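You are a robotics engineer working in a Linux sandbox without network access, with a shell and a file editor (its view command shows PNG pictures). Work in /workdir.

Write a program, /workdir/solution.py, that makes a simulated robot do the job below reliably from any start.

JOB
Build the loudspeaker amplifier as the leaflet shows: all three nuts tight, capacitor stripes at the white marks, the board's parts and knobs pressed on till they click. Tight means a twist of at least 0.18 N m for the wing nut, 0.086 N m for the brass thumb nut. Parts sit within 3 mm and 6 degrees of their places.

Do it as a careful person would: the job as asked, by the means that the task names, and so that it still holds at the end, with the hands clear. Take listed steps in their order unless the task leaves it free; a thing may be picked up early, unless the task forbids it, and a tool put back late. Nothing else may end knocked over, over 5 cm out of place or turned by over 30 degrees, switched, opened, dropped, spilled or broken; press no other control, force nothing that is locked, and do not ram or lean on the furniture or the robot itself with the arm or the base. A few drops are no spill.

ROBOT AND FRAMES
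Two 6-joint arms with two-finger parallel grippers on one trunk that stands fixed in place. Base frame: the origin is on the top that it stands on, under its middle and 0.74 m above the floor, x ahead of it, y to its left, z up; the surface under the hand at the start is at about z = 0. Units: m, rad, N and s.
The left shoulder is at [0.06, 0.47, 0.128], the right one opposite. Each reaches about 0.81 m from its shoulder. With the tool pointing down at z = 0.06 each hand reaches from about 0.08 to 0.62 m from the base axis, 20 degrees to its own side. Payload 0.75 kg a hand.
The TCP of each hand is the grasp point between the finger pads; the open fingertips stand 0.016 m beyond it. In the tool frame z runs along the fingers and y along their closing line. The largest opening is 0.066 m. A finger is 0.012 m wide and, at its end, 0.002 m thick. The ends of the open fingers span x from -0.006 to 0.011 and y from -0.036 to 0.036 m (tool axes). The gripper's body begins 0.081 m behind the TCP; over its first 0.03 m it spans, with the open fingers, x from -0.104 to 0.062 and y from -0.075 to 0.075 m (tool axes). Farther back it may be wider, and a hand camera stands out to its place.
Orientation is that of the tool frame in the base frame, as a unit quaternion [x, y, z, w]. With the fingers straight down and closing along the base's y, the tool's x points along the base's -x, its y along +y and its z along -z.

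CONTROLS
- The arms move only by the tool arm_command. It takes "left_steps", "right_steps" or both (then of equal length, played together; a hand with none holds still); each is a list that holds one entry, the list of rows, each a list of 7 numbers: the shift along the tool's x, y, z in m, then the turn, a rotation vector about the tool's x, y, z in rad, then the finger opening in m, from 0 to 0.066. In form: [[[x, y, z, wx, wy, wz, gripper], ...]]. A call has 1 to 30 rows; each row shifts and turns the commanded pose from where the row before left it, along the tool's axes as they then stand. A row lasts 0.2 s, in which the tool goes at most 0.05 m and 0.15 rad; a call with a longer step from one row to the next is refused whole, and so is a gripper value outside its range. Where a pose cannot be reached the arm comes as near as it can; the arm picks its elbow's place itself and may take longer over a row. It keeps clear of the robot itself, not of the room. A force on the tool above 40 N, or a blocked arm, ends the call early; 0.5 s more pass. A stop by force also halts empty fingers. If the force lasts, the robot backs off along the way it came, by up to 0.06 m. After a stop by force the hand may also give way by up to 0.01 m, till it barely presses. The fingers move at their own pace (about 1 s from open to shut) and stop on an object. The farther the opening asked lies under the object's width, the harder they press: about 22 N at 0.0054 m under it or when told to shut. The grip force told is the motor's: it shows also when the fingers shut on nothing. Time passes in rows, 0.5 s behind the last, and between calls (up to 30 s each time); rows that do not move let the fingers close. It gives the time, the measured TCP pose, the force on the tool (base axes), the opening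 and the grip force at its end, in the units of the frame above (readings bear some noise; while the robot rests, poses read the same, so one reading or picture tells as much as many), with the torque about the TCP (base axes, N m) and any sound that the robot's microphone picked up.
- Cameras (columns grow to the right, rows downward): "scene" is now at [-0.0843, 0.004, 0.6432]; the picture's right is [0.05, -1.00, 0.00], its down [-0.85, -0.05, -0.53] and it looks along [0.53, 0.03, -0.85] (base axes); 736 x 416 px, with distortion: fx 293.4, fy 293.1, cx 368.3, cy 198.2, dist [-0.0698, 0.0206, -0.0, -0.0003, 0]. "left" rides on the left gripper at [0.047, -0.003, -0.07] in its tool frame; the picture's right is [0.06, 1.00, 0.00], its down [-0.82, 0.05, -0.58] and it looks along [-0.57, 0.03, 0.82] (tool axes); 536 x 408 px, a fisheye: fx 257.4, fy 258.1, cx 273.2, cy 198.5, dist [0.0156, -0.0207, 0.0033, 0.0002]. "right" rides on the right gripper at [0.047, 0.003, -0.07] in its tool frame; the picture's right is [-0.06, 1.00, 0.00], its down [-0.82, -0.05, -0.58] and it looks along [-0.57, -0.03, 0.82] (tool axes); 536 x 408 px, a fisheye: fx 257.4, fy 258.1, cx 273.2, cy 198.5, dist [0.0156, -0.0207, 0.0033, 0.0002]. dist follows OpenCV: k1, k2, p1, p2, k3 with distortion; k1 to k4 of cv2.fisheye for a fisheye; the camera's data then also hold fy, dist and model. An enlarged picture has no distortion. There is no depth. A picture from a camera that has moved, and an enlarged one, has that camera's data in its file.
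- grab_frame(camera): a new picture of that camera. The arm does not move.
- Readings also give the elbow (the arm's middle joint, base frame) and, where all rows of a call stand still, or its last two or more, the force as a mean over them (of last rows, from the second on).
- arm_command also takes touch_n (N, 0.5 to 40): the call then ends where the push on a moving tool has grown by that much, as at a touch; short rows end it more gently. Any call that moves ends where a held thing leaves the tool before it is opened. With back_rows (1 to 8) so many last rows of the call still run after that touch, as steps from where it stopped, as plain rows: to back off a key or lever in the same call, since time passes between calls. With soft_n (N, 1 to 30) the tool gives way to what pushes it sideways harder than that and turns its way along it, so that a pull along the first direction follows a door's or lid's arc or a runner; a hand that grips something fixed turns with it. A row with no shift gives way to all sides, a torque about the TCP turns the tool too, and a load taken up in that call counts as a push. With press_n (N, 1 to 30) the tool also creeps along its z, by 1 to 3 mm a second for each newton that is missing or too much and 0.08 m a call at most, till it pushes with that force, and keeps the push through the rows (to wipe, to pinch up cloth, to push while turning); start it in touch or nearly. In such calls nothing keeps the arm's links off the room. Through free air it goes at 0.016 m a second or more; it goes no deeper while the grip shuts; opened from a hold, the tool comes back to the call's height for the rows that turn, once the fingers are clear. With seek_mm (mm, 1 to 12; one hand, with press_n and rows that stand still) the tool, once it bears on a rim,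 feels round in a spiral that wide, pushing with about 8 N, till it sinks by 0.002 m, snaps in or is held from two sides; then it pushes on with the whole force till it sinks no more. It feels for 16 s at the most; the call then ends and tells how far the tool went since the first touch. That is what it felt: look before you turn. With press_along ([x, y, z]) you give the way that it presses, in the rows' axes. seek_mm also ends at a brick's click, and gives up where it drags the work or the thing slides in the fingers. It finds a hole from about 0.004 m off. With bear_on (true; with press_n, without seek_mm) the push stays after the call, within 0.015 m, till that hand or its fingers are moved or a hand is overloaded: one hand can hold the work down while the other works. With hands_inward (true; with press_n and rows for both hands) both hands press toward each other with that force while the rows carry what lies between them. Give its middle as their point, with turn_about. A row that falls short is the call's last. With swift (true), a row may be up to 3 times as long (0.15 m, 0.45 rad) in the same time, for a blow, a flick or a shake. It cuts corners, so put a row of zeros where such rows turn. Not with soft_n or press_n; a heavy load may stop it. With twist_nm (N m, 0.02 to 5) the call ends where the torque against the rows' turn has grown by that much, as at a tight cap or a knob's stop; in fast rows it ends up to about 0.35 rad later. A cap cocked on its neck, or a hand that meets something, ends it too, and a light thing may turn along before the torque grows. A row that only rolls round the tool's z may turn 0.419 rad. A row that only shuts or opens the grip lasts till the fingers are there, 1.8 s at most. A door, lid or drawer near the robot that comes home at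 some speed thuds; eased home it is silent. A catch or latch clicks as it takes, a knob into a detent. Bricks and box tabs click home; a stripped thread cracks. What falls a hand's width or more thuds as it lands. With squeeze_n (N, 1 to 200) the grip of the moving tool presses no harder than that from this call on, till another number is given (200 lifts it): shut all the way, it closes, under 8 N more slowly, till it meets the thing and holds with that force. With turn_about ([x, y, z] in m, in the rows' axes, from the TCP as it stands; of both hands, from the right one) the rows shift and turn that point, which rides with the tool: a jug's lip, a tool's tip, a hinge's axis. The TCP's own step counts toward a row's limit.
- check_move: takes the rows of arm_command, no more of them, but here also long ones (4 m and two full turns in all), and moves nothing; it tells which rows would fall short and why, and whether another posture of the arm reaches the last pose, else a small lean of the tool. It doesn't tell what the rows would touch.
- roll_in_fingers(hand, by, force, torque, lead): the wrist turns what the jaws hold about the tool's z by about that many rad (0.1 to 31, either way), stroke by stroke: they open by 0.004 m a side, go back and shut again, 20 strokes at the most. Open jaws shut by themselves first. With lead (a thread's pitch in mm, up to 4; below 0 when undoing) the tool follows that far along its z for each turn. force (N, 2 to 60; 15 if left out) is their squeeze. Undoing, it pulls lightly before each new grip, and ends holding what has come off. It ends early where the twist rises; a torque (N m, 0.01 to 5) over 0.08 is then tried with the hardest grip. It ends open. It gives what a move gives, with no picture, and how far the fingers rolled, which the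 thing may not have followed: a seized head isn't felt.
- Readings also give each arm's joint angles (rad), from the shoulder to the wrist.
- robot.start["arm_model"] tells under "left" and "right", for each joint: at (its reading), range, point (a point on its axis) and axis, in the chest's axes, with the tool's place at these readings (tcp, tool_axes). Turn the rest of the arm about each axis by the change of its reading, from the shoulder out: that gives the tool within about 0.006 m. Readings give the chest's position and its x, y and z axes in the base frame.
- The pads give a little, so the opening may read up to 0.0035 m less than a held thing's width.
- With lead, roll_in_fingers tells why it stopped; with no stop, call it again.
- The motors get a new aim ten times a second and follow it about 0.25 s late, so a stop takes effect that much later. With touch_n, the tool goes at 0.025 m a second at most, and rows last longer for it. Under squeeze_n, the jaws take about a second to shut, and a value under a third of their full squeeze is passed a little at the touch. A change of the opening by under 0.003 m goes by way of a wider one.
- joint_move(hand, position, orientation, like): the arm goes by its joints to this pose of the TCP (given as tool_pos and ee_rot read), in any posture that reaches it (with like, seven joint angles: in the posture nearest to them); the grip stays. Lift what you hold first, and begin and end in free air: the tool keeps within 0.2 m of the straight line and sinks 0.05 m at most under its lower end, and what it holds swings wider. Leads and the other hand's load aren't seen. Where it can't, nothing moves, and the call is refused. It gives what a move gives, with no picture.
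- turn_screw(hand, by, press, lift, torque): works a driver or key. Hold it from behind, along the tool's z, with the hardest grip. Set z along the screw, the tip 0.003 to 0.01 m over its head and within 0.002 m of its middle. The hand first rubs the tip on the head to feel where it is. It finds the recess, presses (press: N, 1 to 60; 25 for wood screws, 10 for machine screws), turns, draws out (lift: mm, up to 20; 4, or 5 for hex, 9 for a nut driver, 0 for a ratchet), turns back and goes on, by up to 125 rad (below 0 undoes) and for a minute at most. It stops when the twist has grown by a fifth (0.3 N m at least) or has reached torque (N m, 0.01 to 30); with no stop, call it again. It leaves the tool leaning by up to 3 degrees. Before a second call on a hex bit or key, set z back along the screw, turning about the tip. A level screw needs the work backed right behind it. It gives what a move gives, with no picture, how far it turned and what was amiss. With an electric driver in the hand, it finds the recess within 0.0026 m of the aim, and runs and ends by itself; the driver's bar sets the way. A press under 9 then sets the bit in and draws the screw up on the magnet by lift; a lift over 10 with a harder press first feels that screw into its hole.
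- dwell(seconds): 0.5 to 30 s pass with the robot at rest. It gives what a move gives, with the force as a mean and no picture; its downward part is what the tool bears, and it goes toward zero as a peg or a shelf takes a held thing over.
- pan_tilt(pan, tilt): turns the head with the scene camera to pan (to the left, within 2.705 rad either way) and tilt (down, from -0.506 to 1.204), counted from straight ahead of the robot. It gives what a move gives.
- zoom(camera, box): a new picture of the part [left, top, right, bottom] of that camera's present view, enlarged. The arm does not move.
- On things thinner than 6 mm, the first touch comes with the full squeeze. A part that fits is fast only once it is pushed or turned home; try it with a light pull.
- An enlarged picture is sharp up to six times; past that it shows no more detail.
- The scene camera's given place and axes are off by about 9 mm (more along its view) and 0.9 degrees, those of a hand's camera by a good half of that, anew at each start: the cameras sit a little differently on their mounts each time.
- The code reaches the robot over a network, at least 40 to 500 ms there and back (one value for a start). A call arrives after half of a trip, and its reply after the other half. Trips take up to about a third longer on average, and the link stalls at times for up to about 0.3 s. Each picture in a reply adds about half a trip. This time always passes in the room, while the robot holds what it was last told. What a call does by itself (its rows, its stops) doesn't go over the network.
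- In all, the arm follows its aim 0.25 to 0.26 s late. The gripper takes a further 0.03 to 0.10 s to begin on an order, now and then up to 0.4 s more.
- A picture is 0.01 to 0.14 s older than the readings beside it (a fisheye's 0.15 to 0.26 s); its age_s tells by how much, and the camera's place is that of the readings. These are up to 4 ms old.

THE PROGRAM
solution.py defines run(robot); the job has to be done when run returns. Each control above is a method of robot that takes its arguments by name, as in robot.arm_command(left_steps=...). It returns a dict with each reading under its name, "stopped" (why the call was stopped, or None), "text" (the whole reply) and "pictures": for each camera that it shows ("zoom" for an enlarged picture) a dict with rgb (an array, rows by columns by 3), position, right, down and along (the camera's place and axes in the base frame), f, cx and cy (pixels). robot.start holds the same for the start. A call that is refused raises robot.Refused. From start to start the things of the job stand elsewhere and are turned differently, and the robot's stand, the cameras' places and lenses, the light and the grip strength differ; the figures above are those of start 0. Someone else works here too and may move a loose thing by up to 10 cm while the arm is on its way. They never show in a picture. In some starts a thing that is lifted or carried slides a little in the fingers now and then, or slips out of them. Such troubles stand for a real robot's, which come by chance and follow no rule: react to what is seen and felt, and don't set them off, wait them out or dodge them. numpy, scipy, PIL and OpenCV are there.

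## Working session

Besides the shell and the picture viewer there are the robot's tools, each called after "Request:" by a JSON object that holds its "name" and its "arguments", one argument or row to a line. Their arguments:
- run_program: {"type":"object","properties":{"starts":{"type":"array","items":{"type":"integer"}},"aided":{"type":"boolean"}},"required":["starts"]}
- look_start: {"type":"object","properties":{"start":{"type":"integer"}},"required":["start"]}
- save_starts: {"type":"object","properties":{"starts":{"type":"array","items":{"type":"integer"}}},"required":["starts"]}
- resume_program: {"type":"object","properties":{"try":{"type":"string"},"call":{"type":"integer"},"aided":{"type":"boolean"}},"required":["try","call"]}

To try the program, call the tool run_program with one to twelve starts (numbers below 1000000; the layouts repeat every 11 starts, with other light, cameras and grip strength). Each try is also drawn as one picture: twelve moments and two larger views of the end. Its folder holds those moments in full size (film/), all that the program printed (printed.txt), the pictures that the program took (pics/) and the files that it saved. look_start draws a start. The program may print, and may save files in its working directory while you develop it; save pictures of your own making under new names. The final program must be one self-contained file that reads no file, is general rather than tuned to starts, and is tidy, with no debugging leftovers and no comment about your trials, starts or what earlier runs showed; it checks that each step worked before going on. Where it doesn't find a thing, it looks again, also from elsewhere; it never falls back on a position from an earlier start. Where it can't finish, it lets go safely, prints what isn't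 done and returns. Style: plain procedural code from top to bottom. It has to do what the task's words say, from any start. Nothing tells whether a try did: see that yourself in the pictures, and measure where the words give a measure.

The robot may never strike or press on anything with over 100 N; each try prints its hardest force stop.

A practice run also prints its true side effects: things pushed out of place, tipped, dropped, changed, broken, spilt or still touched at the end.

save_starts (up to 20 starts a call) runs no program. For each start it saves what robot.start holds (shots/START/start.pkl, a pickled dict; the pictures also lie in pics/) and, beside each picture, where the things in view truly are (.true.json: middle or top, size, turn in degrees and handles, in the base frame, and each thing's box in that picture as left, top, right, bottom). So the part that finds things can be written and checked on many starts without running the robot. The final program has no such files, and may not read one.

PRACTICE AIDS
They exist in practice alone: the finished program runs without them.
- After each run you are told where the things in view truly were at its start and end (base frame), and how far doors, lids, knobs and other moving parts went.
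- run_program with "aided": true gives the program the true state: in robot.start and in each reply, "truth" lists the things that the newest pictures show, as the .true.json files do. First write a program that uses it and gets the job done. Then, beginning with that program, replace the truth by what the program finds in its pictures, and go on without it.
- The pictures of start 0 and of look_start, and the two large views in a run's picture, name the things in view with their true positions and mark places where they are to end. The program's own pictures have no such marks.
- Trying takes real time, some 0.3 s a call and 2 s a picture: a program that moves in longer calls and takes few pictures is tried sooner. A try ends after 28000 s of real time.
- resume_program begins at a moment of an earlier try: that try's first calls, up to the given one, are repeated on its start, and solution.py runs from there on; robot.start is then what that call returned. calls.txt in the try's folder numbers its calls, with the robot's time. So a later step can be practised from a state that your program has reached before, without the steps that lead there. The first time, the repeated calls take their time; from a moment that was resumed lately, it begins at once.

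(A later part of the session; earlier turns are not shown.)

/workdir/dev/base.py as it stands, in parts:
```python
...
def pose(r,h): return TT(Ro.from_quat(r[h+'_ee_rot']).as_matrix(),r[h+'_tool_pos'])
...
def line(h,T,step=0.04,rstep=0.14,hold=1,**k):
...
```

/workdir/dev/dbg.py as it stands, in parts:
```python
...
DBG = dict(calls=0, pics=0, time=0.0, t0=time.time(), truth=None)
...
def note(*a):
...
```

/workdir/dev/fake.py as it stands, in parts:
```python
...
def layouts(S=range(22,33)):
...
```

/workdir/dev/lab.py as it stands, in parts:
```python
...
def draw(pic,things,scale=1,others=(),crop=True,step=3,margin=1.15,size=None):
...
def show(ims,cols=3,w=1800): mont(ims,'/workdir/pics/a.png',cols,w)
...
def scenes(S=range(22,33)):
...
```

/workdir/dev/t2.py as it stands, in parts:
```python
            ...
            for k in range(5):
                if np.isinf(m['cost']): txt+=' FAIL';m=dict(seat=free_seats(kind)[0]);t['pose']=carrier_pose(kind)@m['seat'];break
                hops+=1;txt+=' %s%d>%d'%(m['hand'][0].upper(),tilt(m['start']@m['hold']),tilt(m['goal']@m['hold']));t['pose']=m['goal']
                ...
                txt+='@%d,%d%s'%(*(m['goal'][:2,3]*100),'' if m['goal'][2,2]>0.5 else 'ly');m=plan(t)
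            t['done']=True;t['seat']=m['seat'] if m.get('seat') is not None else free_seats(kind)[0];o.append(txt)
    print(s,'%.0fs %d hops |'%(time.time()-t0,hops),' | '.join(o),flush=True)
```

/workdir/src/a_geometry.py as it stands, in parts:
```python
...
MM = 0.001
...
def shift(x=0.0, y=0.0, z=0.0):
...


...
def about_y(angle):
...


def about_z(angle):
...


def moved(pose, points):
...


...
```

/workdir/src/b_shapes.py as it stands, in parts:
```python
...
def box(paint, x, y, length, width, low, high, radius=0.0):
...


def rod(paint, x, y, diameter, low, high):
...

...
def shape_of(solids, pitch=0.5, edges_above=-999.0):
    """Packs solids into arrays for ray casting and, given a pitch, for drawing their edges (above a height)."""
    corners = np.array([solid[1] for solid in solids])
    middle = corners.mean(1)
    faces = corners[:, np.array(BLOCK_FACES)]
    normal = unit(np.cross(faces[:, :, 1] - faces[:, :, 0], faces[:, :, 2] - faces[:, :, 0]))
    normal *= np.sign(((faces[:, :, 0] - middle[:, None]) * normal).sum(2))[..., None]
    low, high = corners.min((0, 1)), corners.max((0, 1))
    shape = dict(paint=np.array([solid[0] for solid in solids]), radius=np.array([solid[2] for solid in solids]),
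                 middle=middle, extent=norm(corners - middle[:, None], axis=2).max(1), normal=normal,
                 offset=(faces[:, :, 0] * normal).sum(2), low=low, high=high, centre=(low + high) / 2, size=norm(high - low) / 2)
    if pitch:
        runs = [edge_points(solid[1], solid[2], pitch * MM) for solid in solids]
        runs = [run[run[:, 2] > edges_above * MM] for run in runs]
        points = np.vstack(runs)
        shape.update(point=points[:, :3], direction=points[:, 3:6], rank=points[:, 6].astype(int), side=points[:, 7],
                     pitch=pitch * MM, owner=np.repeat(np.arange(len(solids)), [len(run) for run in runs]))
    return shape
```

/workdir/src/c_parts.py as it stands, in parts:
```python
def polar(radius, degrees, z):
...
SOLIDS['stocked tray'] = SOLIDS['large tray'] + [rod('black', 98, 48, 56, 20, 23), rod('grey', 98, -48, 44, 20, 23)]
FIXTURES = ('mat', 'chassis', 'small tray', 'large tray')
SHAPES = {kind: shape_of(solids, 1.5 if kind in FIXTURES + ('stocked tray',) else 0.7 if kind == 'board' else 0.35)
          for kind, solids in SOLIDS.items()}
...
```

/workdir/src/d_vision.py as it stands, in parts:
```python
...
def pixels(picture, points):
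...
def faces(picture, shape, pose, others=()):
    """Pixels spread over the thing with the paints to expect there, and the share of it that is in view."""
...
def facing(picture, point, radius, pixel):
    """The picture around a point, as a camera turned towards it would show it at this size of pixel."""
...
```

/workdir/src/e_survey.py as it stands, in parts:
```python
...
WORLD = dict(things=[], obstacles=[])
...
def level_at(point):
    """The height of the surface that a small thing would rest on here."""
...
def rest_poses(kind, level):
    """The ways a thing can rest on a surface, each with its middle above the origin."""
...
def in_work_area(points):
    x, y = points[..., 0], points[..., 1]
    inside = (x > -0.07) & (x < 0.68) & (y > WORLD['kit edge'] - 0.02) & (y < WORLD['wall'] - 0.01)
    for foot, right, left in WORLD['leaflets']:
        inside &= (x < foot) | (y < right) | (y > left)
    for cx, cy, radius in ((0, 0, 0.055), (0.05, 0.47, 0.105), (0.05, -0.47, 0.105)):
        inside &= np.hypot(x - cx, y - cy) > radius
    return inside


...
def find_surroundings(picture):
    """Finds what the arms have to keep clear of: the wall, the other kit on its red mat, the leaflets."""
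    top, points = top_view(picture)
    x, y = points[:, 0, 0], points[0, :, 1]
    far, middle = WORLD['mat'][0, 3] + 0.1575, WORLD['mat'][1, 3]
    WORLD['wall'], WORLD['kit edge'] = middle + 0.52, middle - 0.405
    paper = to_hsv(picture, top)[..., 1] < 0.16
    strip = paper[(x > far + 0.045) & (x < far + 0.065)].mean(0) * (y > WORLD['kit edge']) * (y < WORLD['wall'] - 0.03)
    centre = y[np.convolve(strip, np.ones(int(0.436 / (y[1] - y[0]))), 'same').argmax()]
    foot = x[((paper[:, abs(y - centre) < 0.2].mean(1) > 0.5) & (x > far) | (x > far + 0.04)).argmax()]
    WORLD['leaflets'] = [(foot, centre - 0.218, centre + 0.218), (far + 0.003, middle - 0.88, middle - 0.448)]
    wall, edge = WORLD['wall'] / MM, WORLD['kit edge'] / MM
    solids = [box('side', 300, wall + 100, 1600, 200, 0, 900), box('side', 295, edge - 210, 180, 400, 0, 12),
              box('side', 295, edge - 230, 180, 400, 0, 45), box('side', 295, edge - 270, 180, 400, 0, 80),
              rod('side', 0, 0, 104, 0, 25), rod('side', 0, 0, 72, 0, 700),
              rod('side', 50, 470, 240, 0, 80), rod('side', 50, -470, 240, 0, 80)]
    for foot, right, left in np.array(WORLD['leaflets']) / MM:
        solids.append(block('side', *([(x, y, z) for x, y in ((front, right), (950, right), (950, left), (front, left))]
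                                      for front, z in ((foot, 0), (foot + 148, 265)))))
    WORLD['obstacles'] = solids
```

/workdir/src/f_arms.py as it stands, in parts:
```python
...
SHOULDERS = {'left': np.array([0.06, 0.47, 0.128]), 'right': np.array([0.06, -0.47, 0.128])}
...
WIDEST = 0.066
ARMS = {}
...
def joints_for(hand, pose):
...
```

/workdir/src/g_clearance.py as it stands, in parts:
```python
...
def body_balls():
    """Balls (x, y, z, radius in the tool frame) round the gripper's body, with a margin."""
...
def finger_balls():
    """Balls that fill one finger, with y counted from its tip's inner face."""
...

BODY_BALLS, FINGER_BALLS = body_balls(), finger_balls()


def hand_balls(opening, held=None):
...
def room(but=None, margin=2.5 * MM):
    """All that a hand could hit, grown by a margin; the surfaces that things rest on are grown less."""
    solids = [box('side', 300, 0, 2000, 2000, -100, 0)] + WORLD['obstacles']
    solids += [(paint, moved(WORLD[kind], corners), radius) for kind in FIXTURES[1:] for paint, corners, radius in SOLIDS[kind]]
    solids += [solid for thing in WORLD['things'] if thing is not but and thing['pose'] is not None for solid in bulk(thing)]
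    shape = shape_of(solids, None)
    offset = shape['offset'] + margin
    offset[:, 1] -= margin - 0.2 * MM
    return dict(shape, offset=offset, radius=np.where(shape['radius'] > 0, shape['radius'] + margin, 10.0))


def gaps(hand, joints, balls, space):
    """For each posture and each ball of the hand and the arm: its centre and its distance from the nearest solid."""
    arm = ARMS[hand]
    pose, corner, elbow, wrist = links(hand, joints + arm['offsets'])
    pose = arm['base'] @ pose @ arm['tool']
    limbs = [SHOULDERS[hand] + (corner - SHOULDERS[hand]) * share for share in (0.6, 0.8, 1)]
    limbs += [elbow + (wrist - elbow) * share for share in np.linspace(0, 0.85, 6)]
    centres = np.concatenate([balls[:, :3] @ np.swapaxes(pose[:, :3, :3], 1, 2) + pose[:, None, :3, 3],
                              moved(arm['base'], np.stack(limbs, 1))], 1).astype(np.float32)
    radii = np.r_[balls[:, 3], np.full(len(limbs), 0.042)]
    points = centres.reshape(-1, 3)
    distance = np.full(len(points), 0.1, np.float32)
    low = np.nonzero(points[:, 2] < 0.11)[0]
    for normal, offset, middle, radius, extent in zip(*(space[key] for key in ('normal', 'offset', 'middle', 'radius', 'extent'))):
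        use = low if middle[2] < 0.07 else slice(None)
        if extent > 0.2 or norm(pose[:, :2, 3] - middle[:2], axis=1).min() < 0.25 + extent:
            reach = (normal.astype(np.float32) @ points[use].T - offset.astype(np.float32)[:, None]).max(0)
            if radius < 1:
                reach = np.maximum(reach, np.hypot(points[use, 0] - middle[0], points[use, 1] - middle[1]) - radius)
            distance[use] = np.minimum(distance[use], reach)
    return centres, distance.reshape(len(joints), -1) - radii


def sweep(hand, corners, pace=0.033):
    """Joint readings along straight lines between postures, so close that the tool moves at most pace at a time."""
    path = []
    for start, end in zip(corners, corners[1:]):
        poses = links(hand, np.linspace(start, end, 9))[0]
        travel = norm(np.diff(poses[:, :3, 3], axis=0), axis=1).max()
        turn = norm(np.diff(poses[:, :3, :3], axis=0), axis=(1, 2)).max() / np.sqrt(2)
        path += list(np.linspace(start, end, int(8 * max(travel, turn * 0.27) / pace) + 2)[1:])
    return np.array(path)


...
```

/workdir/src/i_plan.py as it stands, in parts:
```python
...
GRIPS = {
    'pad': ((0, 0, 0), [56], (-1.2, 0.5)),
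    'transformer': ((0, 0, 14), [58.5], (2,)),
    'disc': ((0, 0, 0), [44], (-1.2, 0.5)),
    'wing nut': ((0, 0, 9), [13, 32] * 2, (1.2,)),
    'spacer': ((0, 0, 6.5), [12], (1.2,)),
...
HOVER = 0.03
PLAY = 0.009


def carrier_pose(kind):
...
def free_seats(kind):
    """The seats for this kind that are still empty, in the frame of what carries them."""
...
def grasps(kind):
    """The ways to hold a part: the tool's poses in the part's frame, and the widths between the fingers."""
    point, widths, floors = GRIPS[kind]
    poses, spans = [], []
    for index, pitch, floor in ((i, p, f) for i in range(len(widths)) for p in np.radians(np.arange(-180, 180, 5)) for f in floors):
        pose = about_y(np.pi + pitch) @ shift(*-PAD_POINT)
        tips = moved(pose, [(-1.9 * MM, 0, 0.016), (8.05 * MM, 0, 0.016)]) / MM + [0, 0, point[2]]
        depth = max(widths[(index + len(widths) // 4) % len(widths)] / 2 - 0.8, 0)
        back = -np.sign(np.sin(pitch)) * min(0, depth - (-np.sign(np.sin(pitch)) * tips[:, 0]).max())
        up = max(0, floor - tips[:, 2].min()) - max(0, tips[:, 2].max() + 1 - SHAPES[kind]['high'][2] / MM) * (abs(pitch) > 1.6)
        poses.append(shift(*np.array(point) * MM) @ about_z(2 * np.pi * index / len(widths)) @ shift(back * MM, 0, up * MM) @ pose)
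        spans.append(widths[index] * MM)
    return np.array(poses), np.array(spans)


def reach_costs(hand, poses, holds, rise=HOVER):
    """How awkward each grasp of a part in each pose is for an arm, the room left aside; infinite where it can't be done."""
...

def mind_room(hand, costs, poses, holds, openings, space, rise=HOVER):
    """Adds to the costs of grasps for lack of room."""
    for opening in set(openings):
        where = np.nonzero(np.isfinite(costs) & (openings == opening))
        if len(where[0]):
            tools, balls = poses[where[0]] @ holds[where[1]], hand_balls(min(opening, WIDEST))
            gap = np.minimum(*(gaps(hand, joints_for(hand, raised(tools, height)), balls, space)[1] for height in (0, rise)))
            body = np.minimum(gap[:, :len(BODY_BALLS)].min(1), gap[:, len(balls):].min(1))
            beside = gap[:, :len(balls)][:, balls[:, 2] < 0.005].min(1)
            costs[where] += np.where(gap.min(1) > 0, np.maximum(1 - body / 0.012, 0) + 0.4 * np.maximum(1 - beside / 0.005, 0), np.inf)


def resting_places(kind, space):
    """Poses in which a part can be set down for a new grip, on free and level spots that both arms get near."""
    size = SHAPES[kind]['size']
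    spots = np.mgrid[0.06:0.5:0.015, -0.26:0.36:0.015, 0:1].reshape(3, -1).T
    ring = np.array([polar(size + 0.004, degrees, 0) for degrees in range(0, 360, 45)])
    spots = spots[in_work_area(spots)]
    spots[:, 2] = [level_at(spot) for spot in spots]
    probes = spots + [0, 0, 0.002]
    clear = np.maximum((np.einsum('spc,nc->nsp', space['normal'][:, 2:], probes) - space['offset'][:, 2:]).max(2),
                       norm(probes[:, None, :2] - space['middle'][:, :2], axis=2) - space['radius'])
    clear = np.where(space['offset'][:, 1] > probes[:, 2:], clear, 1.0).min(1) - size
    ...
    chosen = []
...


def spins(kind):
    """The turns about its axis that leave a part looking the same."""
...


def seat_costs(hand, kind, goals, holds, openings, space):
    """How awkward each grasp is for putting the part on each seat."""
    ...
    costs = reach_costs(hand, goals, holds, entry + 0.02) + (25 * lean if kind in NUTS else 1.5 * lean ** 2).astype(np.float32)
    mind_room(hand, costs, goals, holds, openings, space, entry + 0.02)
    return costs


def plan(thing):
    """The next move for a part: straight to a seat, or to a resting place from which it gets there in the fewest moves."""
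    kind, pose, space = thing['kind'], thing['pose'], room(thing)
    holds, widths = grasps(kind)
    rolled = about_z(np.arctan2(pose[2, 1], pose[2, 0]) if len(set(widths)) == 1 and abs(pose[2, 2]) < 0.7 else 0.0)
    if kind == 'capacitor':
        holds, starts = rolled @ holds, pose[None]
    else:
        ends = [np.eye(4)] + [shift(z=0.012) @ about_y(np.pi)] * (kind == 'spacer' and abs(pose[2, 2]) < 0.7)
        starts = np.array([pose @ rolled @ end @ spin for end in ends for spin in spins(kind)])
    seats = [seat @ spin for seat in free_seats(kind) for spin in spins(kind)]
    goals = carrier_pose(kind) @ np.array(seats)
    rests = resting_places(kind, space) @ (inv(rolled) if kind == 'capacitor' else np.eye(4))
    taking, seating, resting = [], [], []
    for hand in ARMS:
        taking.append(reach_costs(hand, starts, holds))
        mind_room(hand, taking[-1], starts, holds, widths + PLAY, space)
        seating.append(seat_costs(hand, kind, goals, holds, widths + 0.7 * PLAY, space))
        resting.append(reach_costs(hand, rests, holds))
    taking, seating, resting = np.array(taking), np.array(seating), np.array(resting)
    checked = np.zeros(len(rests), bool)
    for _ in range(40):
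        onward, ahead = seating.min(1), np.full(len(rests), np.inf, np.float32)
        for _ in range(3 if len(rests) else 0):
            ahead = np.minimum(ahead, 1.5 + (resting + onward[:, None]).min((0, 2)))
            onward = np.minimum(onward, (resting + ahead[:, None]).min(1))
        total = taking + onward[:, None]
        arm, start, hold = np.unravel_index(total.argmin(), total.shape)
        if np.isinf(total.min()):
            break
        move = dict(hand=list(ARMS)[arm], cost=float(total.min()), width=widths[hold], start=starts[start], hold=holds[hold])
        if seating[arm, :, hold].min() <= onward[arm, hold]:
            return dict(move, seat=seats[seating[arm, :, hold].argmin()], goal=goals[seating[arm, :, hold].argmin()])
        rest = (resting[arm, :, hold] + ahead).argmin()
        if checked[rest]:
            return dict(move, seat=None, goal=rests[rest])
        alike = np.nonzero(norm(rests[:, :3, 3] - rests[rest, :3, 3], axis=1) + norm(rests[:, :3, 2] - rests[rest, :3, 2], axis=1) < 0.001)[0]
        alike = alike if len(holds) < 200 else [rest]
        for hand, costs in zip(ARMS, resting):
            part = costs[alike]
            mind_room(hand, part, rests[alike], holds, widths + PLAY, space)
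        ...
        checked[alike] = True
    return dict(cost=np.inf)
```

```bash
cd /workdir && sed -i "s/\* (kind == 'spacer' and abs(pose\[2, 2\]) < 0.7)/* int(kind == 'spacer' and abs(pose[2, 2]) < 0.7)/" src/i_plan.py && export OMP_NUM_THREADS=1 OPENBLAS_NUM_THREADS=1 && (python3 dev/t2.py 22 23 24 25 26 > /tmp/a.txt 2>&1 & python3 dev/t2.py 27 28 29 30 31 32 > /tmp/b.txt 2>&1; wait; cat /tmp/a.txt /tmp/b.txt)
```

```text
22 18s 17 hops | pad(0.0) L0>0 | transf(0.0) L1>0 | disc(0.0) L-1>0 | wing n(0.0) R0>0 | spacer(0.0) R-1>0 | spacer(0.0) L0>0 | spacer(0.3) R15>15 | spacer(inf) FAIL | board(0.2) L19>10 | thumb (0.0) R0>0 | thumb (6.0) R0>0@37,0 L-10>-10 | capaci(0.0) R0>0 | capaci(inf) FAIL | fuse(2.4) R-56>35 | card(0.2) R-13>-15 | sink(inf) FAIL | red kn(0.0) R0>0 | black (0.0) R0>0 | black (0.0) R-5>-5
23 26s 19 hops | pad(0.0) L0>0 | transf(0.0) L0>0 | disc(0.0) L-2>0 | wing n(1.5) R-1>0@34,1 L0>0 | spacer(0.0) R0>0 | spacer(0.0) R0>0 | spacer(0.0) L0>0 | spacer(inf) FAIL | board(0.0) L0>0 | thumb (0.0) R0>0 | thumb (1.9) R26>25@15,-12 R0>0 | capaci(0.0) R0>0 | capaci(0.0) R0>0 | fuse(inf) FAIL | card(0.0) R0>0 | sink(1.3) R-50>40 | red kn(0.0) R1>0 | black (0.0) R0>0 | black (0.4) R10>10
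24 22s 17 hops | pad(0.0) L0>0 | transf(0.0) L1>0 | disc(0.0) L-1>0 | wing n(0.0) R-1>0 | spacer(0.0) L0>0 | spacer(0.0) R0>0 | spacer(0.0) R0>0 | spacer(inf) FAIL | board(0.2) L14>10 | thumb (0.0) R0>0 | thumb (1.5) R0>0@31,1 L0>0 | capaci(0.0) R0>0 | capaci(0.0) R-5>-5 | fuse(inf) FAIL | card(0.1) R-3>-5 | sink(inf) FAIL | red kn(0.0) R0>0 | black (0.0) R0>0 | black (0.3) R10>10
25 23s 19 hops | pad(0.0) L0>0 | transf(0.0) L1>0 | disc(0.0) L-3>0 | wing n(1.5) R2>0@13,-6 L0>0 | spacer(0.0) R0>0 | spacer(0.0) R0>0 | spacer(0.0) R-5>-5 | spacer(0.1) L-10>-10 | board(0.2) L1>15 | thumb (0.0) R0>0 | thumb (0.1) L0>0 | capaci(0.0) R-4>-5 | capaci(0.2) R-15>-15 | fuse(1.6) L-44>45 | card(0.0) R1>0 | sink(inf) FAIL | red kn(0.0) R0>0 | black (0.0) R0>0 | black (0.0) R0>0
26 24s 19 hops | pad(0.0) L0>0 | transf(0.0) L0>0 | disc(0.0) L0>0 | wing n(1.5) R-1>0@13,0 L0>0 | spacer(0.0) L0>0 | spacer(0.0) L0>0 | spacer(0.3) R-20>-20 | spacer(1.2) R-40>-40 | board(0.1) L3>10 | thumb (0.1) R0>0 | thumb (1.5) R-2>0@34,0 L0>0 | capaci(0.3) L-15>-15 | capaci(0.9) L30>30 | fuse(inf) FAIL | card(0.5) L-25>-25 | sink(inf) FAIL | red kn(0.2) L-15>-15 | black (0.3) R-20>-20 | black (0.5) R-20>-20
27 27s 19 hops | pad(0.0) L0>0 | transf(0.0) L1>0 | disc(0.0) L0>0 | wing n(1.8) R-15>-15@10,11 L0>0 | spacer(0.0) R-1>0 | spacer(0.0) R-1>0 | spacer(0.0) R-5>-5 | spacer(0.1) R10>10 | board(0.0) L9>0 | thumb (0.0) R0>0 | thumb (1.5) R0>0@28,2 L0>0 | capaci(0.0) R0>0 | capaci(0.2) R6>5 | fuse(inf) FAIL | card(0.0) R2>0 | sink(inf) FAIL | red kn(0.0) R-5>-5 | black (0.0) R0>0 | black (0.0) R5>5
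28 37s 18 hops | pad(0.0) L0>0 | transf(0.0) L0>0 | disc(0.0) L0>0 | wing n(0.1) R-1>0 | spacer(0.0) R0>0 | spacer(0.0) L0>0 | spacer(0.0) L1>0 | spacer(2.7) R35>-55 | board(0.2) L4>15 | thumb (0.0) R1>0 | thumb (1.5) R5>5@10,11 L0>0 | capaci(0.0) R0>0 | capaci(0.0) R0>0 | fuse(inf) FAIL | card(0.0) R2>0 | sink(inf) FAIL | red kn(0.0) R1>0 | black (0.0) R0>0 | black (0.0) R0>0
29 25s 17 hops | pad(0.0) L0>0 | transf(0.0) L0>0 | disc(0.0) L0>0 | wing n(1.5) R-10>-10@18,5 L0>0 | spacer(0.0) R-1>0 | spacer(0.0) R0>0 | spacer(0.0) R-5>-5 | spacer(0.2) L-15>-15 | board(0.0) L5>5 | thumb (0.0) R1>0 | thumb (0.0) R1>0 | capaci(1.4) L-52>40 | capaci(inf) FAIL | fuse(inf) FAIL | card(0.0) R2>0 | sink(inf) FAIL | red kn(0.0) R0>0 | black (0.0) R0>0 | black (0.0) R0>0
30 24s 18 hops | pad(0.0) L0>0 | transf(0.0) L0>0 | disc(0.0) L0>0 | wing n(1.5) R-1>0@30,-3 L0>0 | spacer(0.0) R1>0 | spacer(0.0) R0>0 | spacer(0.1) R-10>-10 | spacer(0.3) R-19>-20 | board(0.3) L28>20 | thumb (0.0) R0>0 | thumb (1.5) R2>0@28,-3 L0>0 | capaci(0.0) R-5>-5 | capaci(inf) FAIL | fuse(inf) FAIL | card(0.0) R1>0 | sink(1.1) R-52>35 | red kn(0.5) R15>15 | black (0.1) R-10>-10 | black (inf) FAIL
31 22s 19 hops | pad(0.0) L-2>0 | transf(0.0) L1>0 | disc(0.0) L-3>0 | wing n(inf) FAIL | spacer(0.0) L0>0 | spacer(0.0) R0>0 | spacer(0.0) L0>0 | spacer(0.0) L5>5 | board(0.0) L0>0 | thumb (0.0) L-1>0 | thumb (0.0) L-2>0 | capaci(0.2) L-15>-15 | capaci(1.5) R0>0@28,-3 L0>0 | fuse(2.3) L-44>45 | card(0.0) R-5>-5 | sink(1.2) L-50>40 | red kn(0.1) L-10>-10 | black (0.0) R0>0 | black (0.0) R-5>-5
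32 22s 20 hops | pad(0.0) L0>0 | transf(0.4) L20>20 | disc(0.0) L0>0 | wing n(1.5) R1>0@31,0 L0>0 | spacer(0.0) R0>0 | spacer(0.0) R-1>0 | spacer(0.0) R0>0 | spacer(0.0) L0>0 | board(0.0) L0>0 | thumb (0.0) R0>0 | thumb (1.6) L15>15@31,5 L0>0 | capaci(0.0) R-4>-5 | capaci(0.1) R-10>-10 | fuse(2.2) R-49>40 | card(0.0) R1>0 | sink(inf) FAIL | red kn(0.0) R0>0 | black (0.0) R0>0 | black (0.0) R0>0
```

```bash
cd /workdir && python3 - <<'EOF'
p='src/g_clearance.py';s=open(p).read()
s=s.replace("offset[:, 1] -= margin - 0.2 * MM","offset[:, 1] -= margin + 1.3 * MM")
s=s.replace("the surfaces that things rest on are grown less","fingertips may graze the surfaces that things rest on")
open(p,'w').write(s)
p='src/i_plan.py';s=open(p).read()
s=s.replace("(-1.2, 0.5))","-0.8)").replace("(1.2,))","1.2)").replace("(2,))","2)").replace("(4,))","4)")
s=s.replace("point, widths, floors = GRIPS[kind]","point, widths, floor = GRIPS[kind]")
s=s.replace("for index, pitch, floor in ((i, p, f) for i in range(len(widths)) for p in np.radians(np.arange(-180, 180, 5)) for f in floors):","for index, pitch in ((index, pitch) for index in range(len(widths)) for pitch in np.radians(np.arange(-180, 180, 5))):")
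s=s.replace("    return dict(cost=np.inf)","    note('no plan', kind, pose[:3, 3].round(3), np.isfinite(taking).sum((1, 2)), np.isfinite(seating).sum((1, 2)), len(rests), checked.sum())  # DBG\n    return dict(cost=np.inf)")
open(p,'w').write(s)
p='dev/t2.py';s=open(p).read()
s=s.replace("txt+=' FAIL';","txt+=' FAIL %s'%(NOTES[-1][2:],);").replace("o.append(txt)","o+=[txt] if moves[i]['cost']>0.6 else []")
open(p,'w').write(s)
EOF
cat > dev/par.sh <<'EOF'
#!/bin/sh
export OMP_NUM_THREADS=1 OPENBLAS_NUM_THREADS=1
python3 $1 22 23 24 25 26 > /tmp/a.txt 2>&1 & python3 $1 27 28 29 30 31 32 > /tmp/b.txt 2>&1; wait; cat /tmp/a.txt /tmp/b.txt | sed 's/array//g; s/np.int64//g; s/np.float[0-9]*//g'
EOF
chmod +x dev/par.sh; dev/par.sh dev/t2.py
```

```text
22 19s 17 hops | spacer(inf) FAIL (([ 0.517, -0.2  ,  0.006]), ([ 0, 25]), ([125,  54]), 504, (0)) | thumb (6.0) R0>0@37,0 L-10>-10 | capaci(inf) FAIL (([ 0.446, -0.161,  0.011]), ([ 0, 27]), ([71, 20]), 672, (0)) | fuse(2.4) R-56>35 | sink(inf) FAIL (([ 0.167, -0.339,  0.007]), ([0, 0]), ([84, 42]), 336, (0))
23 25s 19 hops | wing n(1.5) R-1>0@34,1 L0>0 | spacer(inf) FAIL (([ 0.378, -0.352,  0.   ]), ([0, 0]), ([293, 397]), 504, (0)) | thumb (1.9) R26>25@15,-12 R0>0 | fuse(inf) FAIL (([0.427, 0.065, 0.002]), ([48,  0]), ([62, 50]), 336, (0)) | sink(1.3) R-50>40
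24 22s 17 hops | spacer(inf) FAIL (([ 0.428, -0.156,  0.006]), ([ 0, 17]), ([290,  85]), 504, (0)) | thumb (1.5) R0>0@31,1 L0>0 | fuse(inf) FAIL (([ 0.113, -0.103,  0.002]), ([18, 60]), ([ 64, 126]), 336, (40)) | sink(inf) FAIL (([ 0.344, -0.321,  0.008]), ([0, 0]), ([118,  54]), 336, (0))
25 23s 19 hops | wing n(1.5) R2>0@13,-6 L0>0 | fuse(1.4) L-44>45 | sink(inf) FAIL (([ 0.113, -0.14 ,  0.006]), ([ 0, 78]), ([90, 72]), 336, (0))
26 23s 19 hops | wing n(1.5) R-1>0@12,6 L0>0 | spacer(1.2) R-40>-40 | thumb (1.5) R-2>0@34,0 L0>0 | capaci(0.9) L30>30 | fuse(inf) FAIL (([ 0.47 , -0.214,  0.002]), ([ 0, 34]), ([132,  66]), 336, (40)) | sink(inf) FAIL (([0.523, 0.633, 0.007]), ([0, 0]), ([138,   4]), 336, (0))
27 26s 19 hops | wing n(1.8) R-15>-15@10,11 L0>0 | thumb (1.5) R0>0@28,2 L0>0 | fuse(inf) FAIL (([ 0.485, -0.087,  0.002]), ([ 0, 36]), ([140,  56]), 336, (40)) | sink(inf) FAIL (([ 0.414, -0.301,  0.007]), ([ 0, 44]), ([118, 114]), 336, (40))
28 27s 18 hops | spacer(2.5) R35>-55 | thumb (1.5) R5>5@10,11 L0>0 | fuse(inf) FAIL (([0.34 , 0.139, 0.002]), ([64,  8]), ([ 92, 140]), 336, (40)) | sink(inf) FAIL (([ 0.45 , -0.054,  0.007]), ([ 6, 44]), ([134,  66]), 336, (40))
29 23s 17 hops | wing n(1.5) R0>0@18,1 L0>0 | capaci(1.3) L-57>35 | capaci(inf) FAIL (([ 0.466, -0.188,  0.011]), ([ 0, 21]), ([84, 40]), 672, (0)) | fuse(inf) FAIL (([ 0.394, -0.021,  0.002]), ([28, 40]), ([126, 106]), 336, (40)) | sink(inf) FAIL (([ 0.103, -0.155,  0.007]), ([14, 28]), ([92, 86]), 336, (0))
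30 24s 18 hops | wing n(1.5) R-1>0@30,-3 L0>0 | thumb (1.5) R2>0@28,-3 L0>0 | capaci(inf) FAIL (([ 0.464, -0.193,  0.011]), ([ 0, 22]), ([80, 17]), 672, (0)) | fuse(inf) FAIL (([ 0.265, -0.061,  0.002]), ([22, 62]), ([140,  18]), 336, (40)) | sink(1.1) R-52>35 | black (inf) FAIL (([ 0.363, -0.286,  0.009]), ([ 0, 67]), ([136,  10]), 672, (0))
31 22s 19 hops | wing n(inf) FAIL (([ 0.242, -0.237,  0.   ]), ([0, 0]), ([168,   2]), 672, (0)) | capaci(1.5) R0>0@28,-3 L0>0 | fuse(2.2) L-44>45 | sink(1.2) L-55>35
32 22s 20 hops | wing n(1.5) R1>0@31,0 L0>0 | thumb (1.6) L15>15@31,5 L0>0 | fuse(2.0) R-49>40 | sink(inf) FAIL (([ 0.15 , -0.048,  0.007]), ([46, 32]), ([100,  68]), 336, (0))
```

```bash
cd /workdir && cat > dev/t3.py <<'EOF'
exec(open('dev/fake.py').read())
ims=[]
C={22:'sink',23:'spacer',24:'sink',31:'wing nut',30:'black knob',25:'sink'}
W=pickle.load(open('dev/worlds.pkl','rb'))
for s in layouts(C):
    m=[x for x in scenes([s])][0][1];m['pose'],m['gain']=W[s][1:]
    for t in WORLD['things']:
        if t['kind']==C[s] and t['pose'][1,3]<-0.23 or s==25 and t['kind']=='sink':
            print(s,t['kind'],t['pose'][:3,3],t['pose'][2,:3])
            v=facing(m,t['pose'][:3,3],0.07,0.0003);ims.append(draw(v,[(SHAPES[t['kind']],t['pose'])],crop=False,step=6))
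show(ims,3,1500)
EOF
python3 dev/t3.py
```

```text
22 sink [ 0.167 -0.339  0.007] [-0.008  1.     0.004]
23 spacer [ 0.378 -0.352  0.   ] [ 0.009 -0.     1.   ]
24 sink [ 0.344 -0.321  0.008] [-0.001  0.999 -0.037]
31 wing nut [ 0.242 -0.237  0.   ] [-0.004 -0.026  1.   ]
30 black knob [ 0.363 -0.286  0.009] [ 0.002  1.    -0.011]
25 sink [ 0.113 -0.14   0.006] [0.01  1.    0.022]
```

View /workdir/pics/a.png

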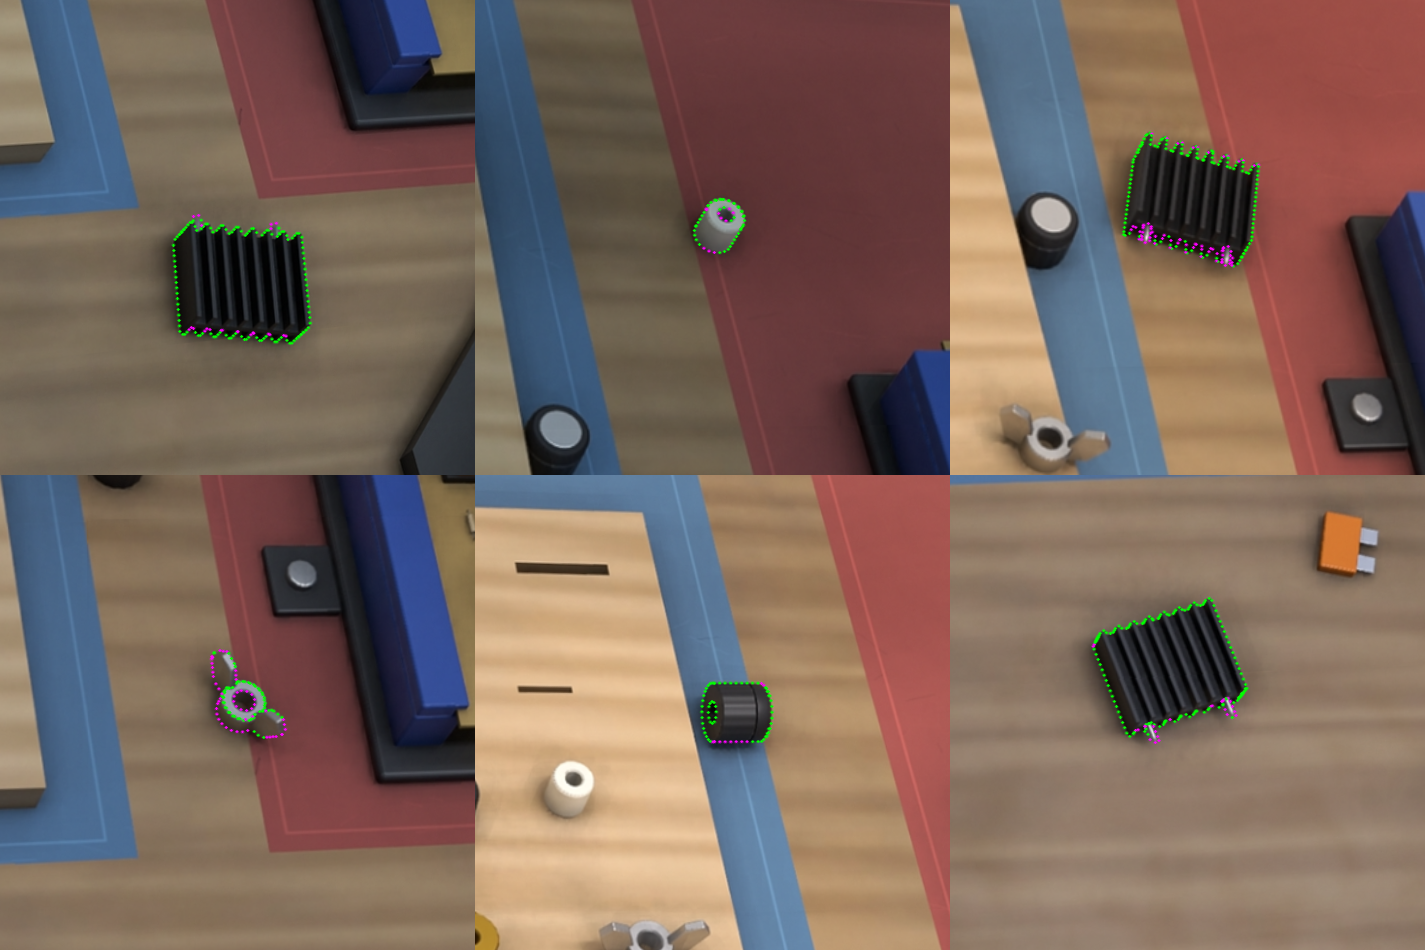

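```bash
cd /workdir && cat > dev/t4.py <<'EOF'
exec(open('dev/fake.py').read())
ims=[]
W=pickle.load(open('dev/worlds.pkl','rb'))
for s,m,tr in scenes():
    w=W[s][0];m['pose'],m['gain']=W[s][1:];e=w['kit edge'];mx=w['mat'][0,3]
    x,y=np.meshgrid(np.arange(0.46,0.14,-0.0007),np.arange(e+0.05,e-0.2,-0.0007),indexing='ij')
    im=cv2.remap(m['rgb'],pixels(m,np.stack([x,y,0*x+0.004],-1)).astype('f'),None,cv2.INTER_LINEAR)[:,:,::-1].copy()
    for k in range(0,8): cv2.line(im,(int((0.05+k*0.02)/0.0007),0),(int((0.05+k*0.02)/0.0007),500),(0,255,255) if k==0 else (200,200,200),1)
    for xx in (0.2,0.25,0.3,0.35,0.4): cv2.line(im,(0,int((0.46-xx)/0.0007)),(100,int((0.46-xx)/0.0007)),(0,255,0),1)
    cv2.putText(im,'%d matx %.3f'%(s,mx),(5,20),0,0.6,(0,0,0),2);ims.append(im)
show(ims,6,2000)
EOF
python3 dev/t4.py
```

```text
(no output)
```

View /workdir/pics/a.png

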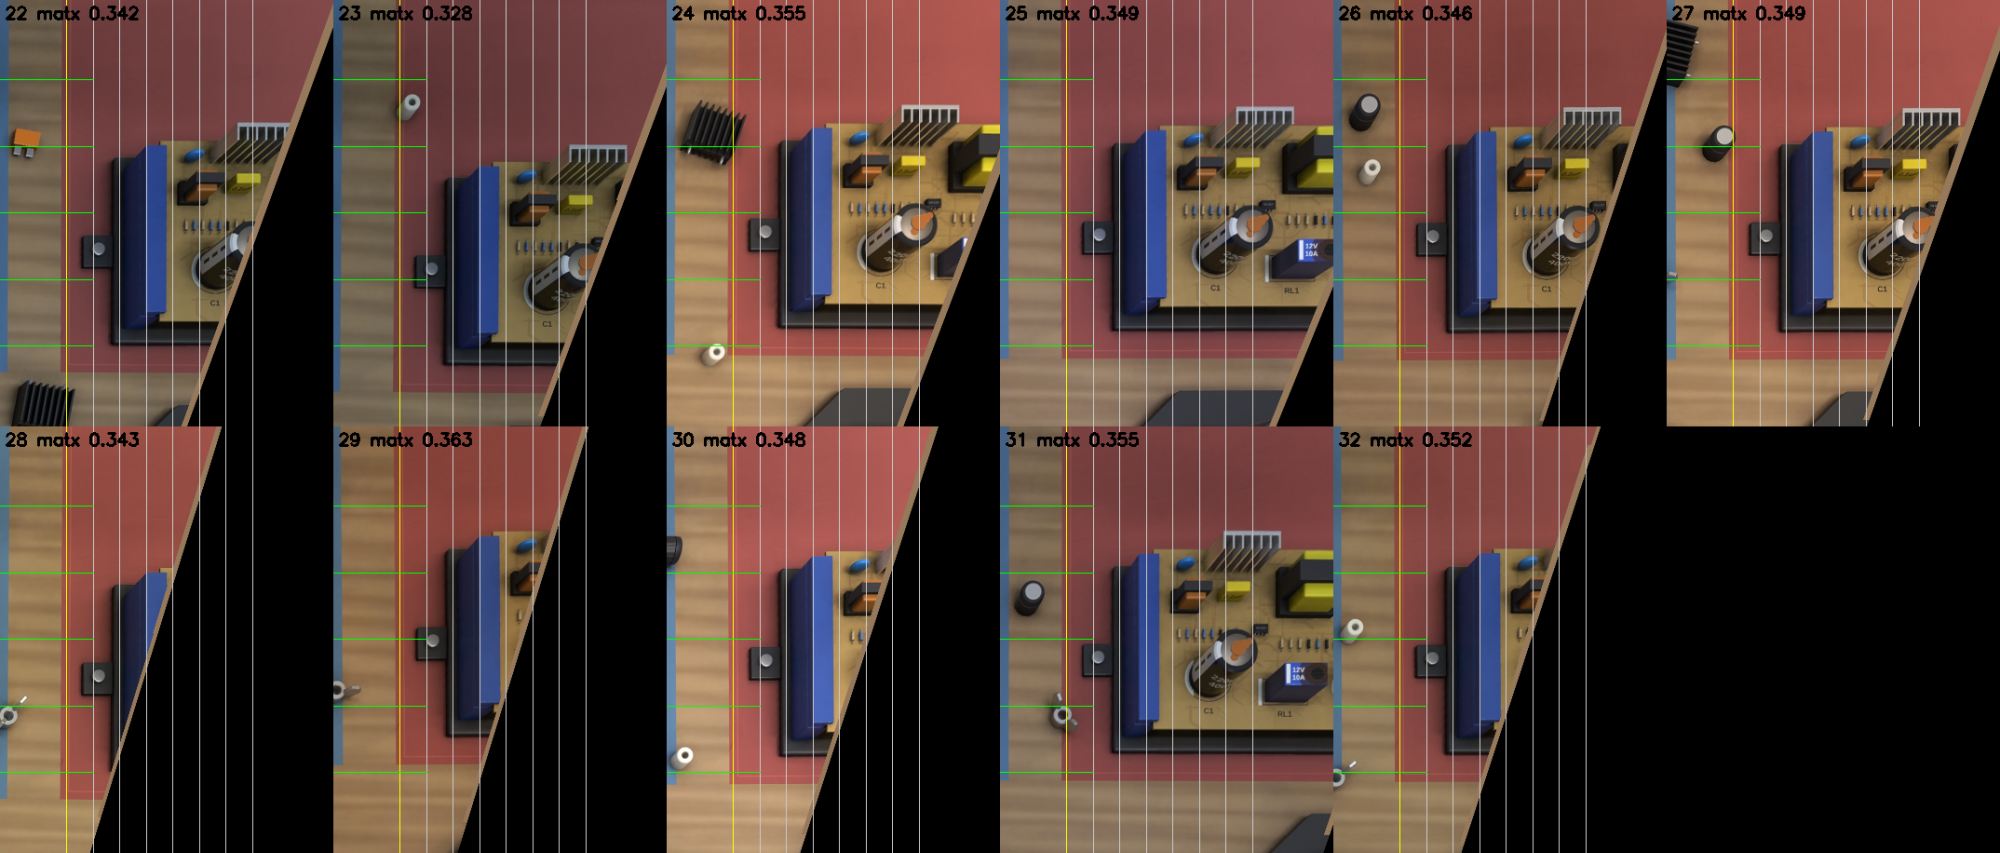

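```bash
cd /workdir && python3 - <<'EOF'
p='src/e_survey.py';s=open(p).read()
a=s.index("    wall, edge = WORLD['wall'] / MM");b=s.index("    for foot, right, left in np.array(WORLD['leaflets'])")
s=s[:a]+"""    solids = [(paint, moved(WORLD['mat'], corners), radius) for paint, corners, radius in ROOM_BY_THE_MAT] + ROBOT_STAND
"""+s[b:]
open(p,'w').write(s)
p='src/c_parts.py';s=open(p).read()
s=s.replace("FIXTURES = ('mat'","""ROOM_BY_THE_MAT = [box('side', 0, 620, 1600, 200, 0, 900), box('side', -70, -428, 26, 26, 0, 8), box('side', -70, -589, 142, 300, 0, 11),
                   box('side', -70, -593, 130, 300, 0, 39), box('side', -70, -615, 125, 260, 0, 80)]
ROBOT_STAND = [rod('side', 0, 0, 104, 0, 25), rod('side', 0, 0, 72, 0, 700)] + [rod('side', 50, y, 240, 0, 80) for y in (-470, 470)]
FIXTURES = ('mat'""")
open(p,'w').write(s)
p='src/b_shapes.py';s=open(p).read()
s=s.replace("offset=(faces[:, :, 0] * normal).sum(2), low=low,","offset=(faces[:, :, 0] * normal).sum(2), corners=corners, low=low,")
open(p,'w').write(s)
p='src/g_clearance.py';s=open(p).read()
a=s.index("    points = centres.reshape(-1, 3)");b=s.index("def sweep(")
s=s[:a]+"""    reach = np.tile(radii.astype(np.float32), len(joints)) + FAR
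    order = np.argsort(centres[..., 2].ravel() - reach)
    (x, y, z), reach = centres.reshape(-1, 3)[order].T.copy(), reach[order]
    bottom, distance = z - reach, reach.copy()
    for normal, offset, middle, radius, corners in zip(*(space[key] for key in ('normal', 'offset', 'middle', 'radius', 'corners'))):
        low, high = corners.min(0), corners.max(0)
        end = np.searchsorted(bottom, np.float32(high[2]))
        use = np.nonzero((abs(x[:end] - np.float32(low[0] + high[0]) / 2) < reach[:end] + np.float32(high[0] - low[0]) / 2)
                         & (abs(y[:end] - np.float32(low[1] + high[1]) / 2) < reach[:end] + np.float32(high[1] - low[1]) / 2))[0]
        away = (normal @ [x[use], y[use], z[use]] - offset[:, None]).max(0)
        distance[use] = np.minimum(distance[use], np.maximum(away, np.hypot(x[use] - middle[0], y[use] - middle[1]) - radius))
    distance[order] = distance.copy()
    return centres, distance.reshape(len(joints), -1) - radii


"""+s[b:]
s=s.replace("BODY_BALLS, FINGER_BALLS = body_balls(), finger_balls()","BODY_BALLS, FINGER_BALLS = body_balls(), finger_balls()\nFAR = 0.033")
s=s.replace("its centre and its distance from the nearest solid.","its centre and its distance from the nearest solid, up to FAR.")
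open(p,'w').write(s)
p='src/i_plan.py';s=open(p).read()
a=s.index("def mind_room(");b=s.index("def resting_places(")
s=s[:a]+'''def mind_room(hand, costs, poses, holds, openings, space):
    """Adds to the costs of grasps for lack of room."""
    for opening in set(openings):
        where = np.nonzero(np.isfinite(costs) & (openings == opening))
        if len(where[0]):
            balls = hand_balls(min(opening, WIDEST))
            gap = gaps(hand, joints_for(hand, poses[where[0]] @ holds[where[1]]), balls, space)[1]
            body = np.minimum(gap[:, :len(BODY_BALLS)].min(1), gap[:, len(balls):].min(1))
            beside = gap[:, :len(balls)][:, balls[:, 2] < 0.005].min(1)
            lack = np.maximum(1 - body / 0.012, 0) + 0.4 * np.maximum(1 - beside / 0.005, 0) + np.maximum(-gap.min(1) / (0.7 * MM), 0)
            costs[where] += np.where(gap.min(1) > -3 * MM, lack, np.inf)


'''+s[b:]
s=s.replace("mind_room(hand, costs, goals, holds, openings, space, entry + 0.02)","mind_room(hand, costs, goals, holds, openings, space)")
a=s.index("def resting_places(");b=s.index("def spins(")
s=s[:a]+'''def free_spots(size, space):
    """Level spots with room for a part of this size: some that both arms get near, and some that are wide open."""
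    spots = np.mgrid[0.06:0.52:0.015, -0.34:0.44:0.015, 0:1].reshape(3, -1).T
    spots = spots[in_work_area(spots)]
    spots[:, 2] = [level_at(spot) for spot in spots]
    clear = np.maximum((np.einsum('spc,nc->nsp', space['normal'][:, 2:], spots) - space['offset'][:, 2:]).max(2),
                       norm(spots[:, None, :2] - space['middle'][:, :2], axis=2) - space['radius'])
    clear = np.where(space['offset'][:, 1] > spots[:, 2:] + MM, clear, 1.0).min(1) - size
    strain = np.array([norm((spots - shoulder)[:, :2], axis=1) for shoulder in SHOULDERS.values()])
    merit = np.minimum(clear, 0.03) + 0.1 * np.minimum(norm(spots[:, :2], axis=1), 0.22)
    chosen = []
    for count, excess in ((10, strain.max(0) - 0.54), (13, abs(strain[0] - 0.4) - 0.05), (16, abs(strain[1] - 0.4) - 0.05)):
        for index in np.argsort(0.3 * np.maximum(excess, 0) - merit):
            if len(chosen) < count and clear[index] > 0.006 and all(norm(spots[index] - spot) > 0.045 for spot in chosen):
                if all(abs(level_at(spots[index] + polar(size + 0.004, way, 0)) - spots[index, 2]) < MM for way in range(0, 360, 45)):
                    chosen.append(spots[index])
    return chosen


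def resting_ways(kind):
    """The ways in which a part can be set down for a new grip; a round one lies with its y level."""
    ways = []
    for way in rest_poses(kind, 0.0):
        if way[2, 2] > 0.5:
            ways += [way @ spin for spin in spins(kind)]
        elif way[2, 2] > -0.5 and kind != 'wing nut':
            ways += [way @ about_z(roll) for roll in ((np.pi / 2, -np.pi / 2) if is_round(kind) else (0,))]
    return np.array(ways)


def is_round(kind):
    return len(set(GRIPS[kind][1])) == 1


'''+s[b:]
a=s.index("def plan(")
s=s[:a]+'''def plan(thing):
    """The next move for a part: straight to a seat, or to a resting place from which it gets there in the fewest moves."""
    kind, pose, space = thing['kind'], thing['pose'], room(thing)
    holds, widths = grasps(kind)
    lying = is_round(kind) and abs(pose[2, 2]) < 0.7
    rolled = about_z(np.arctan2(pose[2, 1], pose[2, 0]) if lying else 0.0)
    ends = [np.eye(4)] + [shift(z=0.012) @ about_y(np.pi)] * int(kind == 'spacer' and lying)
    starts, ways = np.array([pose @ rolled @ end @ spin for end in ends for spin in spins(kind)]), resting_ways(kind)
    if kind == 'capacitor':
        holds, starts, ways = rolled @ holds, starts @ inv(rolled), ways @ inv(rolled)
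    seats = [seat @ spin for seat in free_seats(kind) for spin in spins(kind)]
    goals = carrier_pose(kind) @ np.array(seats)
    taking = np.array([reach_costs(hand, starts, holds) for hand in ARMS])
    for hand, costs in zip(ARMS, taking):
        mind_room(hand, costs, starts, holds, widths + PLAY, space)
    seating = np.array([seat_costs(hand, kind, goals, holds, widths + 0.7 * PLAY, space) for hand in ARMS])
    spots = free_spots(SHAPES[kind]['size'], space) if (taking + seating.min(1)[:, None]).min() > MOVE_COST else []
    rests = np.array([shift(*spot) @ ways for spot in spots]).reshape(-1, 4, 4)
    resting = np.array([reach_costs(hand, rests, holds) for hand in ARMS])
    checked = np.zeros(len(rests), bool)
    while True:
        onward, ahead = seating.min(1), np.full(len(rests), np.inf, np.float32)
        for _ in range(3 if spots else 0):
            ahead = np.minimum(ahead, MOVE_COST + (resting + onward[:, None]).min((0, 2)))
            onward = np.minimum(onward, (resting + ahead[:, None]).min(1))
        total = taking + onward[:, None]
        if np.isinf(total.min()):
            note('no plan', kind, pose[:3, 3].round(3), np.isfinite(taking).sum((1, 2)), np.isfinite(seating).sum((1, 2)), len(spots))  # DBG
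            return dict(cost=np.inf)
        arm, start, hold = np.unravel_index(total.argmin(), total.shape)
        move = dict(hand=list(ARMS)[arm], cost=float(total.min()), width=widths[hold], start=starts[start], hold=holds[hold])
        if seating[arm, :, hold].min() <= onward[arm, hold]:
            return dict(move, seat=seats[seating[arm, :, hold].argmin()], goal=goals[seating[arm, :, hold].argmin()])
        rest = (resting[arm, :, hold] + ahead).argmin()
        if checked[rest]:
            return dict(move, seat=None, goal=rests[rest])
        there = slice(rest - rest % len(ways), rest - rest % len(ways) + len(ways))
        for hand, costs in zip(ARMS, resting):
            mind_room(hand, costs[there], rests[there], holds, widths + PLAY, space)
        checked[there] = True
'''
s=s.replace("PLAY = 0.009","PLAY = 0.009\nMOVE_COST = 1.5")
open(p,'w').write(s)
EOF
cat > dev/s1b.py <<'EOF'
exec(open('dev/lab.py').read())
W=pickle.load(open('dev/worlds.pkl','rb'))
for s,m,tr in scenes():
    WORLD.clear();WORLD.update(W[s][0]);m['pose'],m['gain']=W[s][1:];find_surroundings(m);W[s]=dict(WORLD),m['pose'],m['gain']
pickle.dump(W,open('dev/worlds.pkl','wb'))
EOF
python3 dev/s1b.py; dev/par.sh dev/t2.py
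```

```text
22 16s 24 hops | spacer(2.6) R11>10@40,-24ly R-55>35 | thumb (6.0) R0>0@18,-5 L-10>-10 | capaci(3.4) R1>0@28,-23ly L-45>45@31,17 L0>0 | fuse(1.7) R-51>40 | sink(3.9) R25>25@15,4ly L-55>35
23 5s 20 hops | wing n(1.5) R-1>0@30,0 L0>0 | thumb (1.9) R26>25@15,-13 R0>0 | fuse(inf) FAIL (([0.427, 0.065, 0.002]), ([48,  0]), ([72, 60]), 16) | sink(1.3) R-50>40
24 9s 23 hops | spacer(2.9) R10>10@37,-21ly R-55>35 | thumb (1.5) R0>0@31,0 L0>0 | fuse(2.6) R0>0@35,-23ly R-55>35 | sink(2.7) R-3>-5@9,-12ly L-50>40
25 4s 21 hops | wing n(1.5) R2>0@13,0 L0>0 | fuse(1.4) L-44>45 | sink(5.5) R-1>0@36,-23ly R45>-45
26 5s 21 hops | wing n(1.5) R-1>0@13,-1 L0>0 | spacer(1.2) R-40>-40 | thumb (1.5) R-2>0@33,-1 L0>0 | capaci(0.9) L30>30 | fuse(2.6) R1>0@28,-14ly R-55>35 | sink(inf) FAIL (([0.523, 0.633, 0.007]), ([0, 0]), ([154,   8]), 16)
27 7s 23 hops | wing n(1.8) R-15>-15@10,12 L0>0 | thumb (1.5) R0>0@28,1 L0>0 | fuse(2.8) R3>5@8,-11ly L-50>40 | sink(2.7) R-5>-5@36,-18ly R-55>35
28 8s 22 hops | spacer(2.5) R35>-55 | thumb (1.5) R0>0@19,4 L0>0 | fuse(2.7) L-1>0@34,21ly R-55>35 | sink(2.7) R0>0@38,-18ly L-50>40
29 12s 23 hops | wing n(1.5) R0>0@18,-2 L0>0 | capaci(1.3) L-57>35 | capaci(2.9) R-4>-5@40,-22ly R-55>35 | fuse(2.6) R1>0@41,-24ly R-55>35 | sink(5.5) R0>0@39,-19ly R45>-45
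30 12s 25 hops | wing n(1.5) R-1>0@25,6 L0>0 | thumb (1.5) R2>0@31,-2 L0>0 | capaci(3.5) R-9>-10@28,-15ly L-45>45@43,44 L0>0 | fuse(2.6) R0>0@28,-14ly L-55>35 | sink(1.1) R-52>35 | black (2.6) R-1>0@27,-3ly L-55>35
31 6s 21 hops | wing n(1.5) R2>0@15,-2 L0>0 | capaci(1.5) R0>0@16,4 L0>0 | fuse(2.2) L-44>45 | sink(1.2) L-55>35
32 6s 22 hops | wing n(1.5) R1>0@31,0 L0>0 | thumb (1.6) L15>15@37,28 L0>0 | fuse(2.0) R-49>40 | sink(5.5) L0>0@36,32ly L45>-45
```

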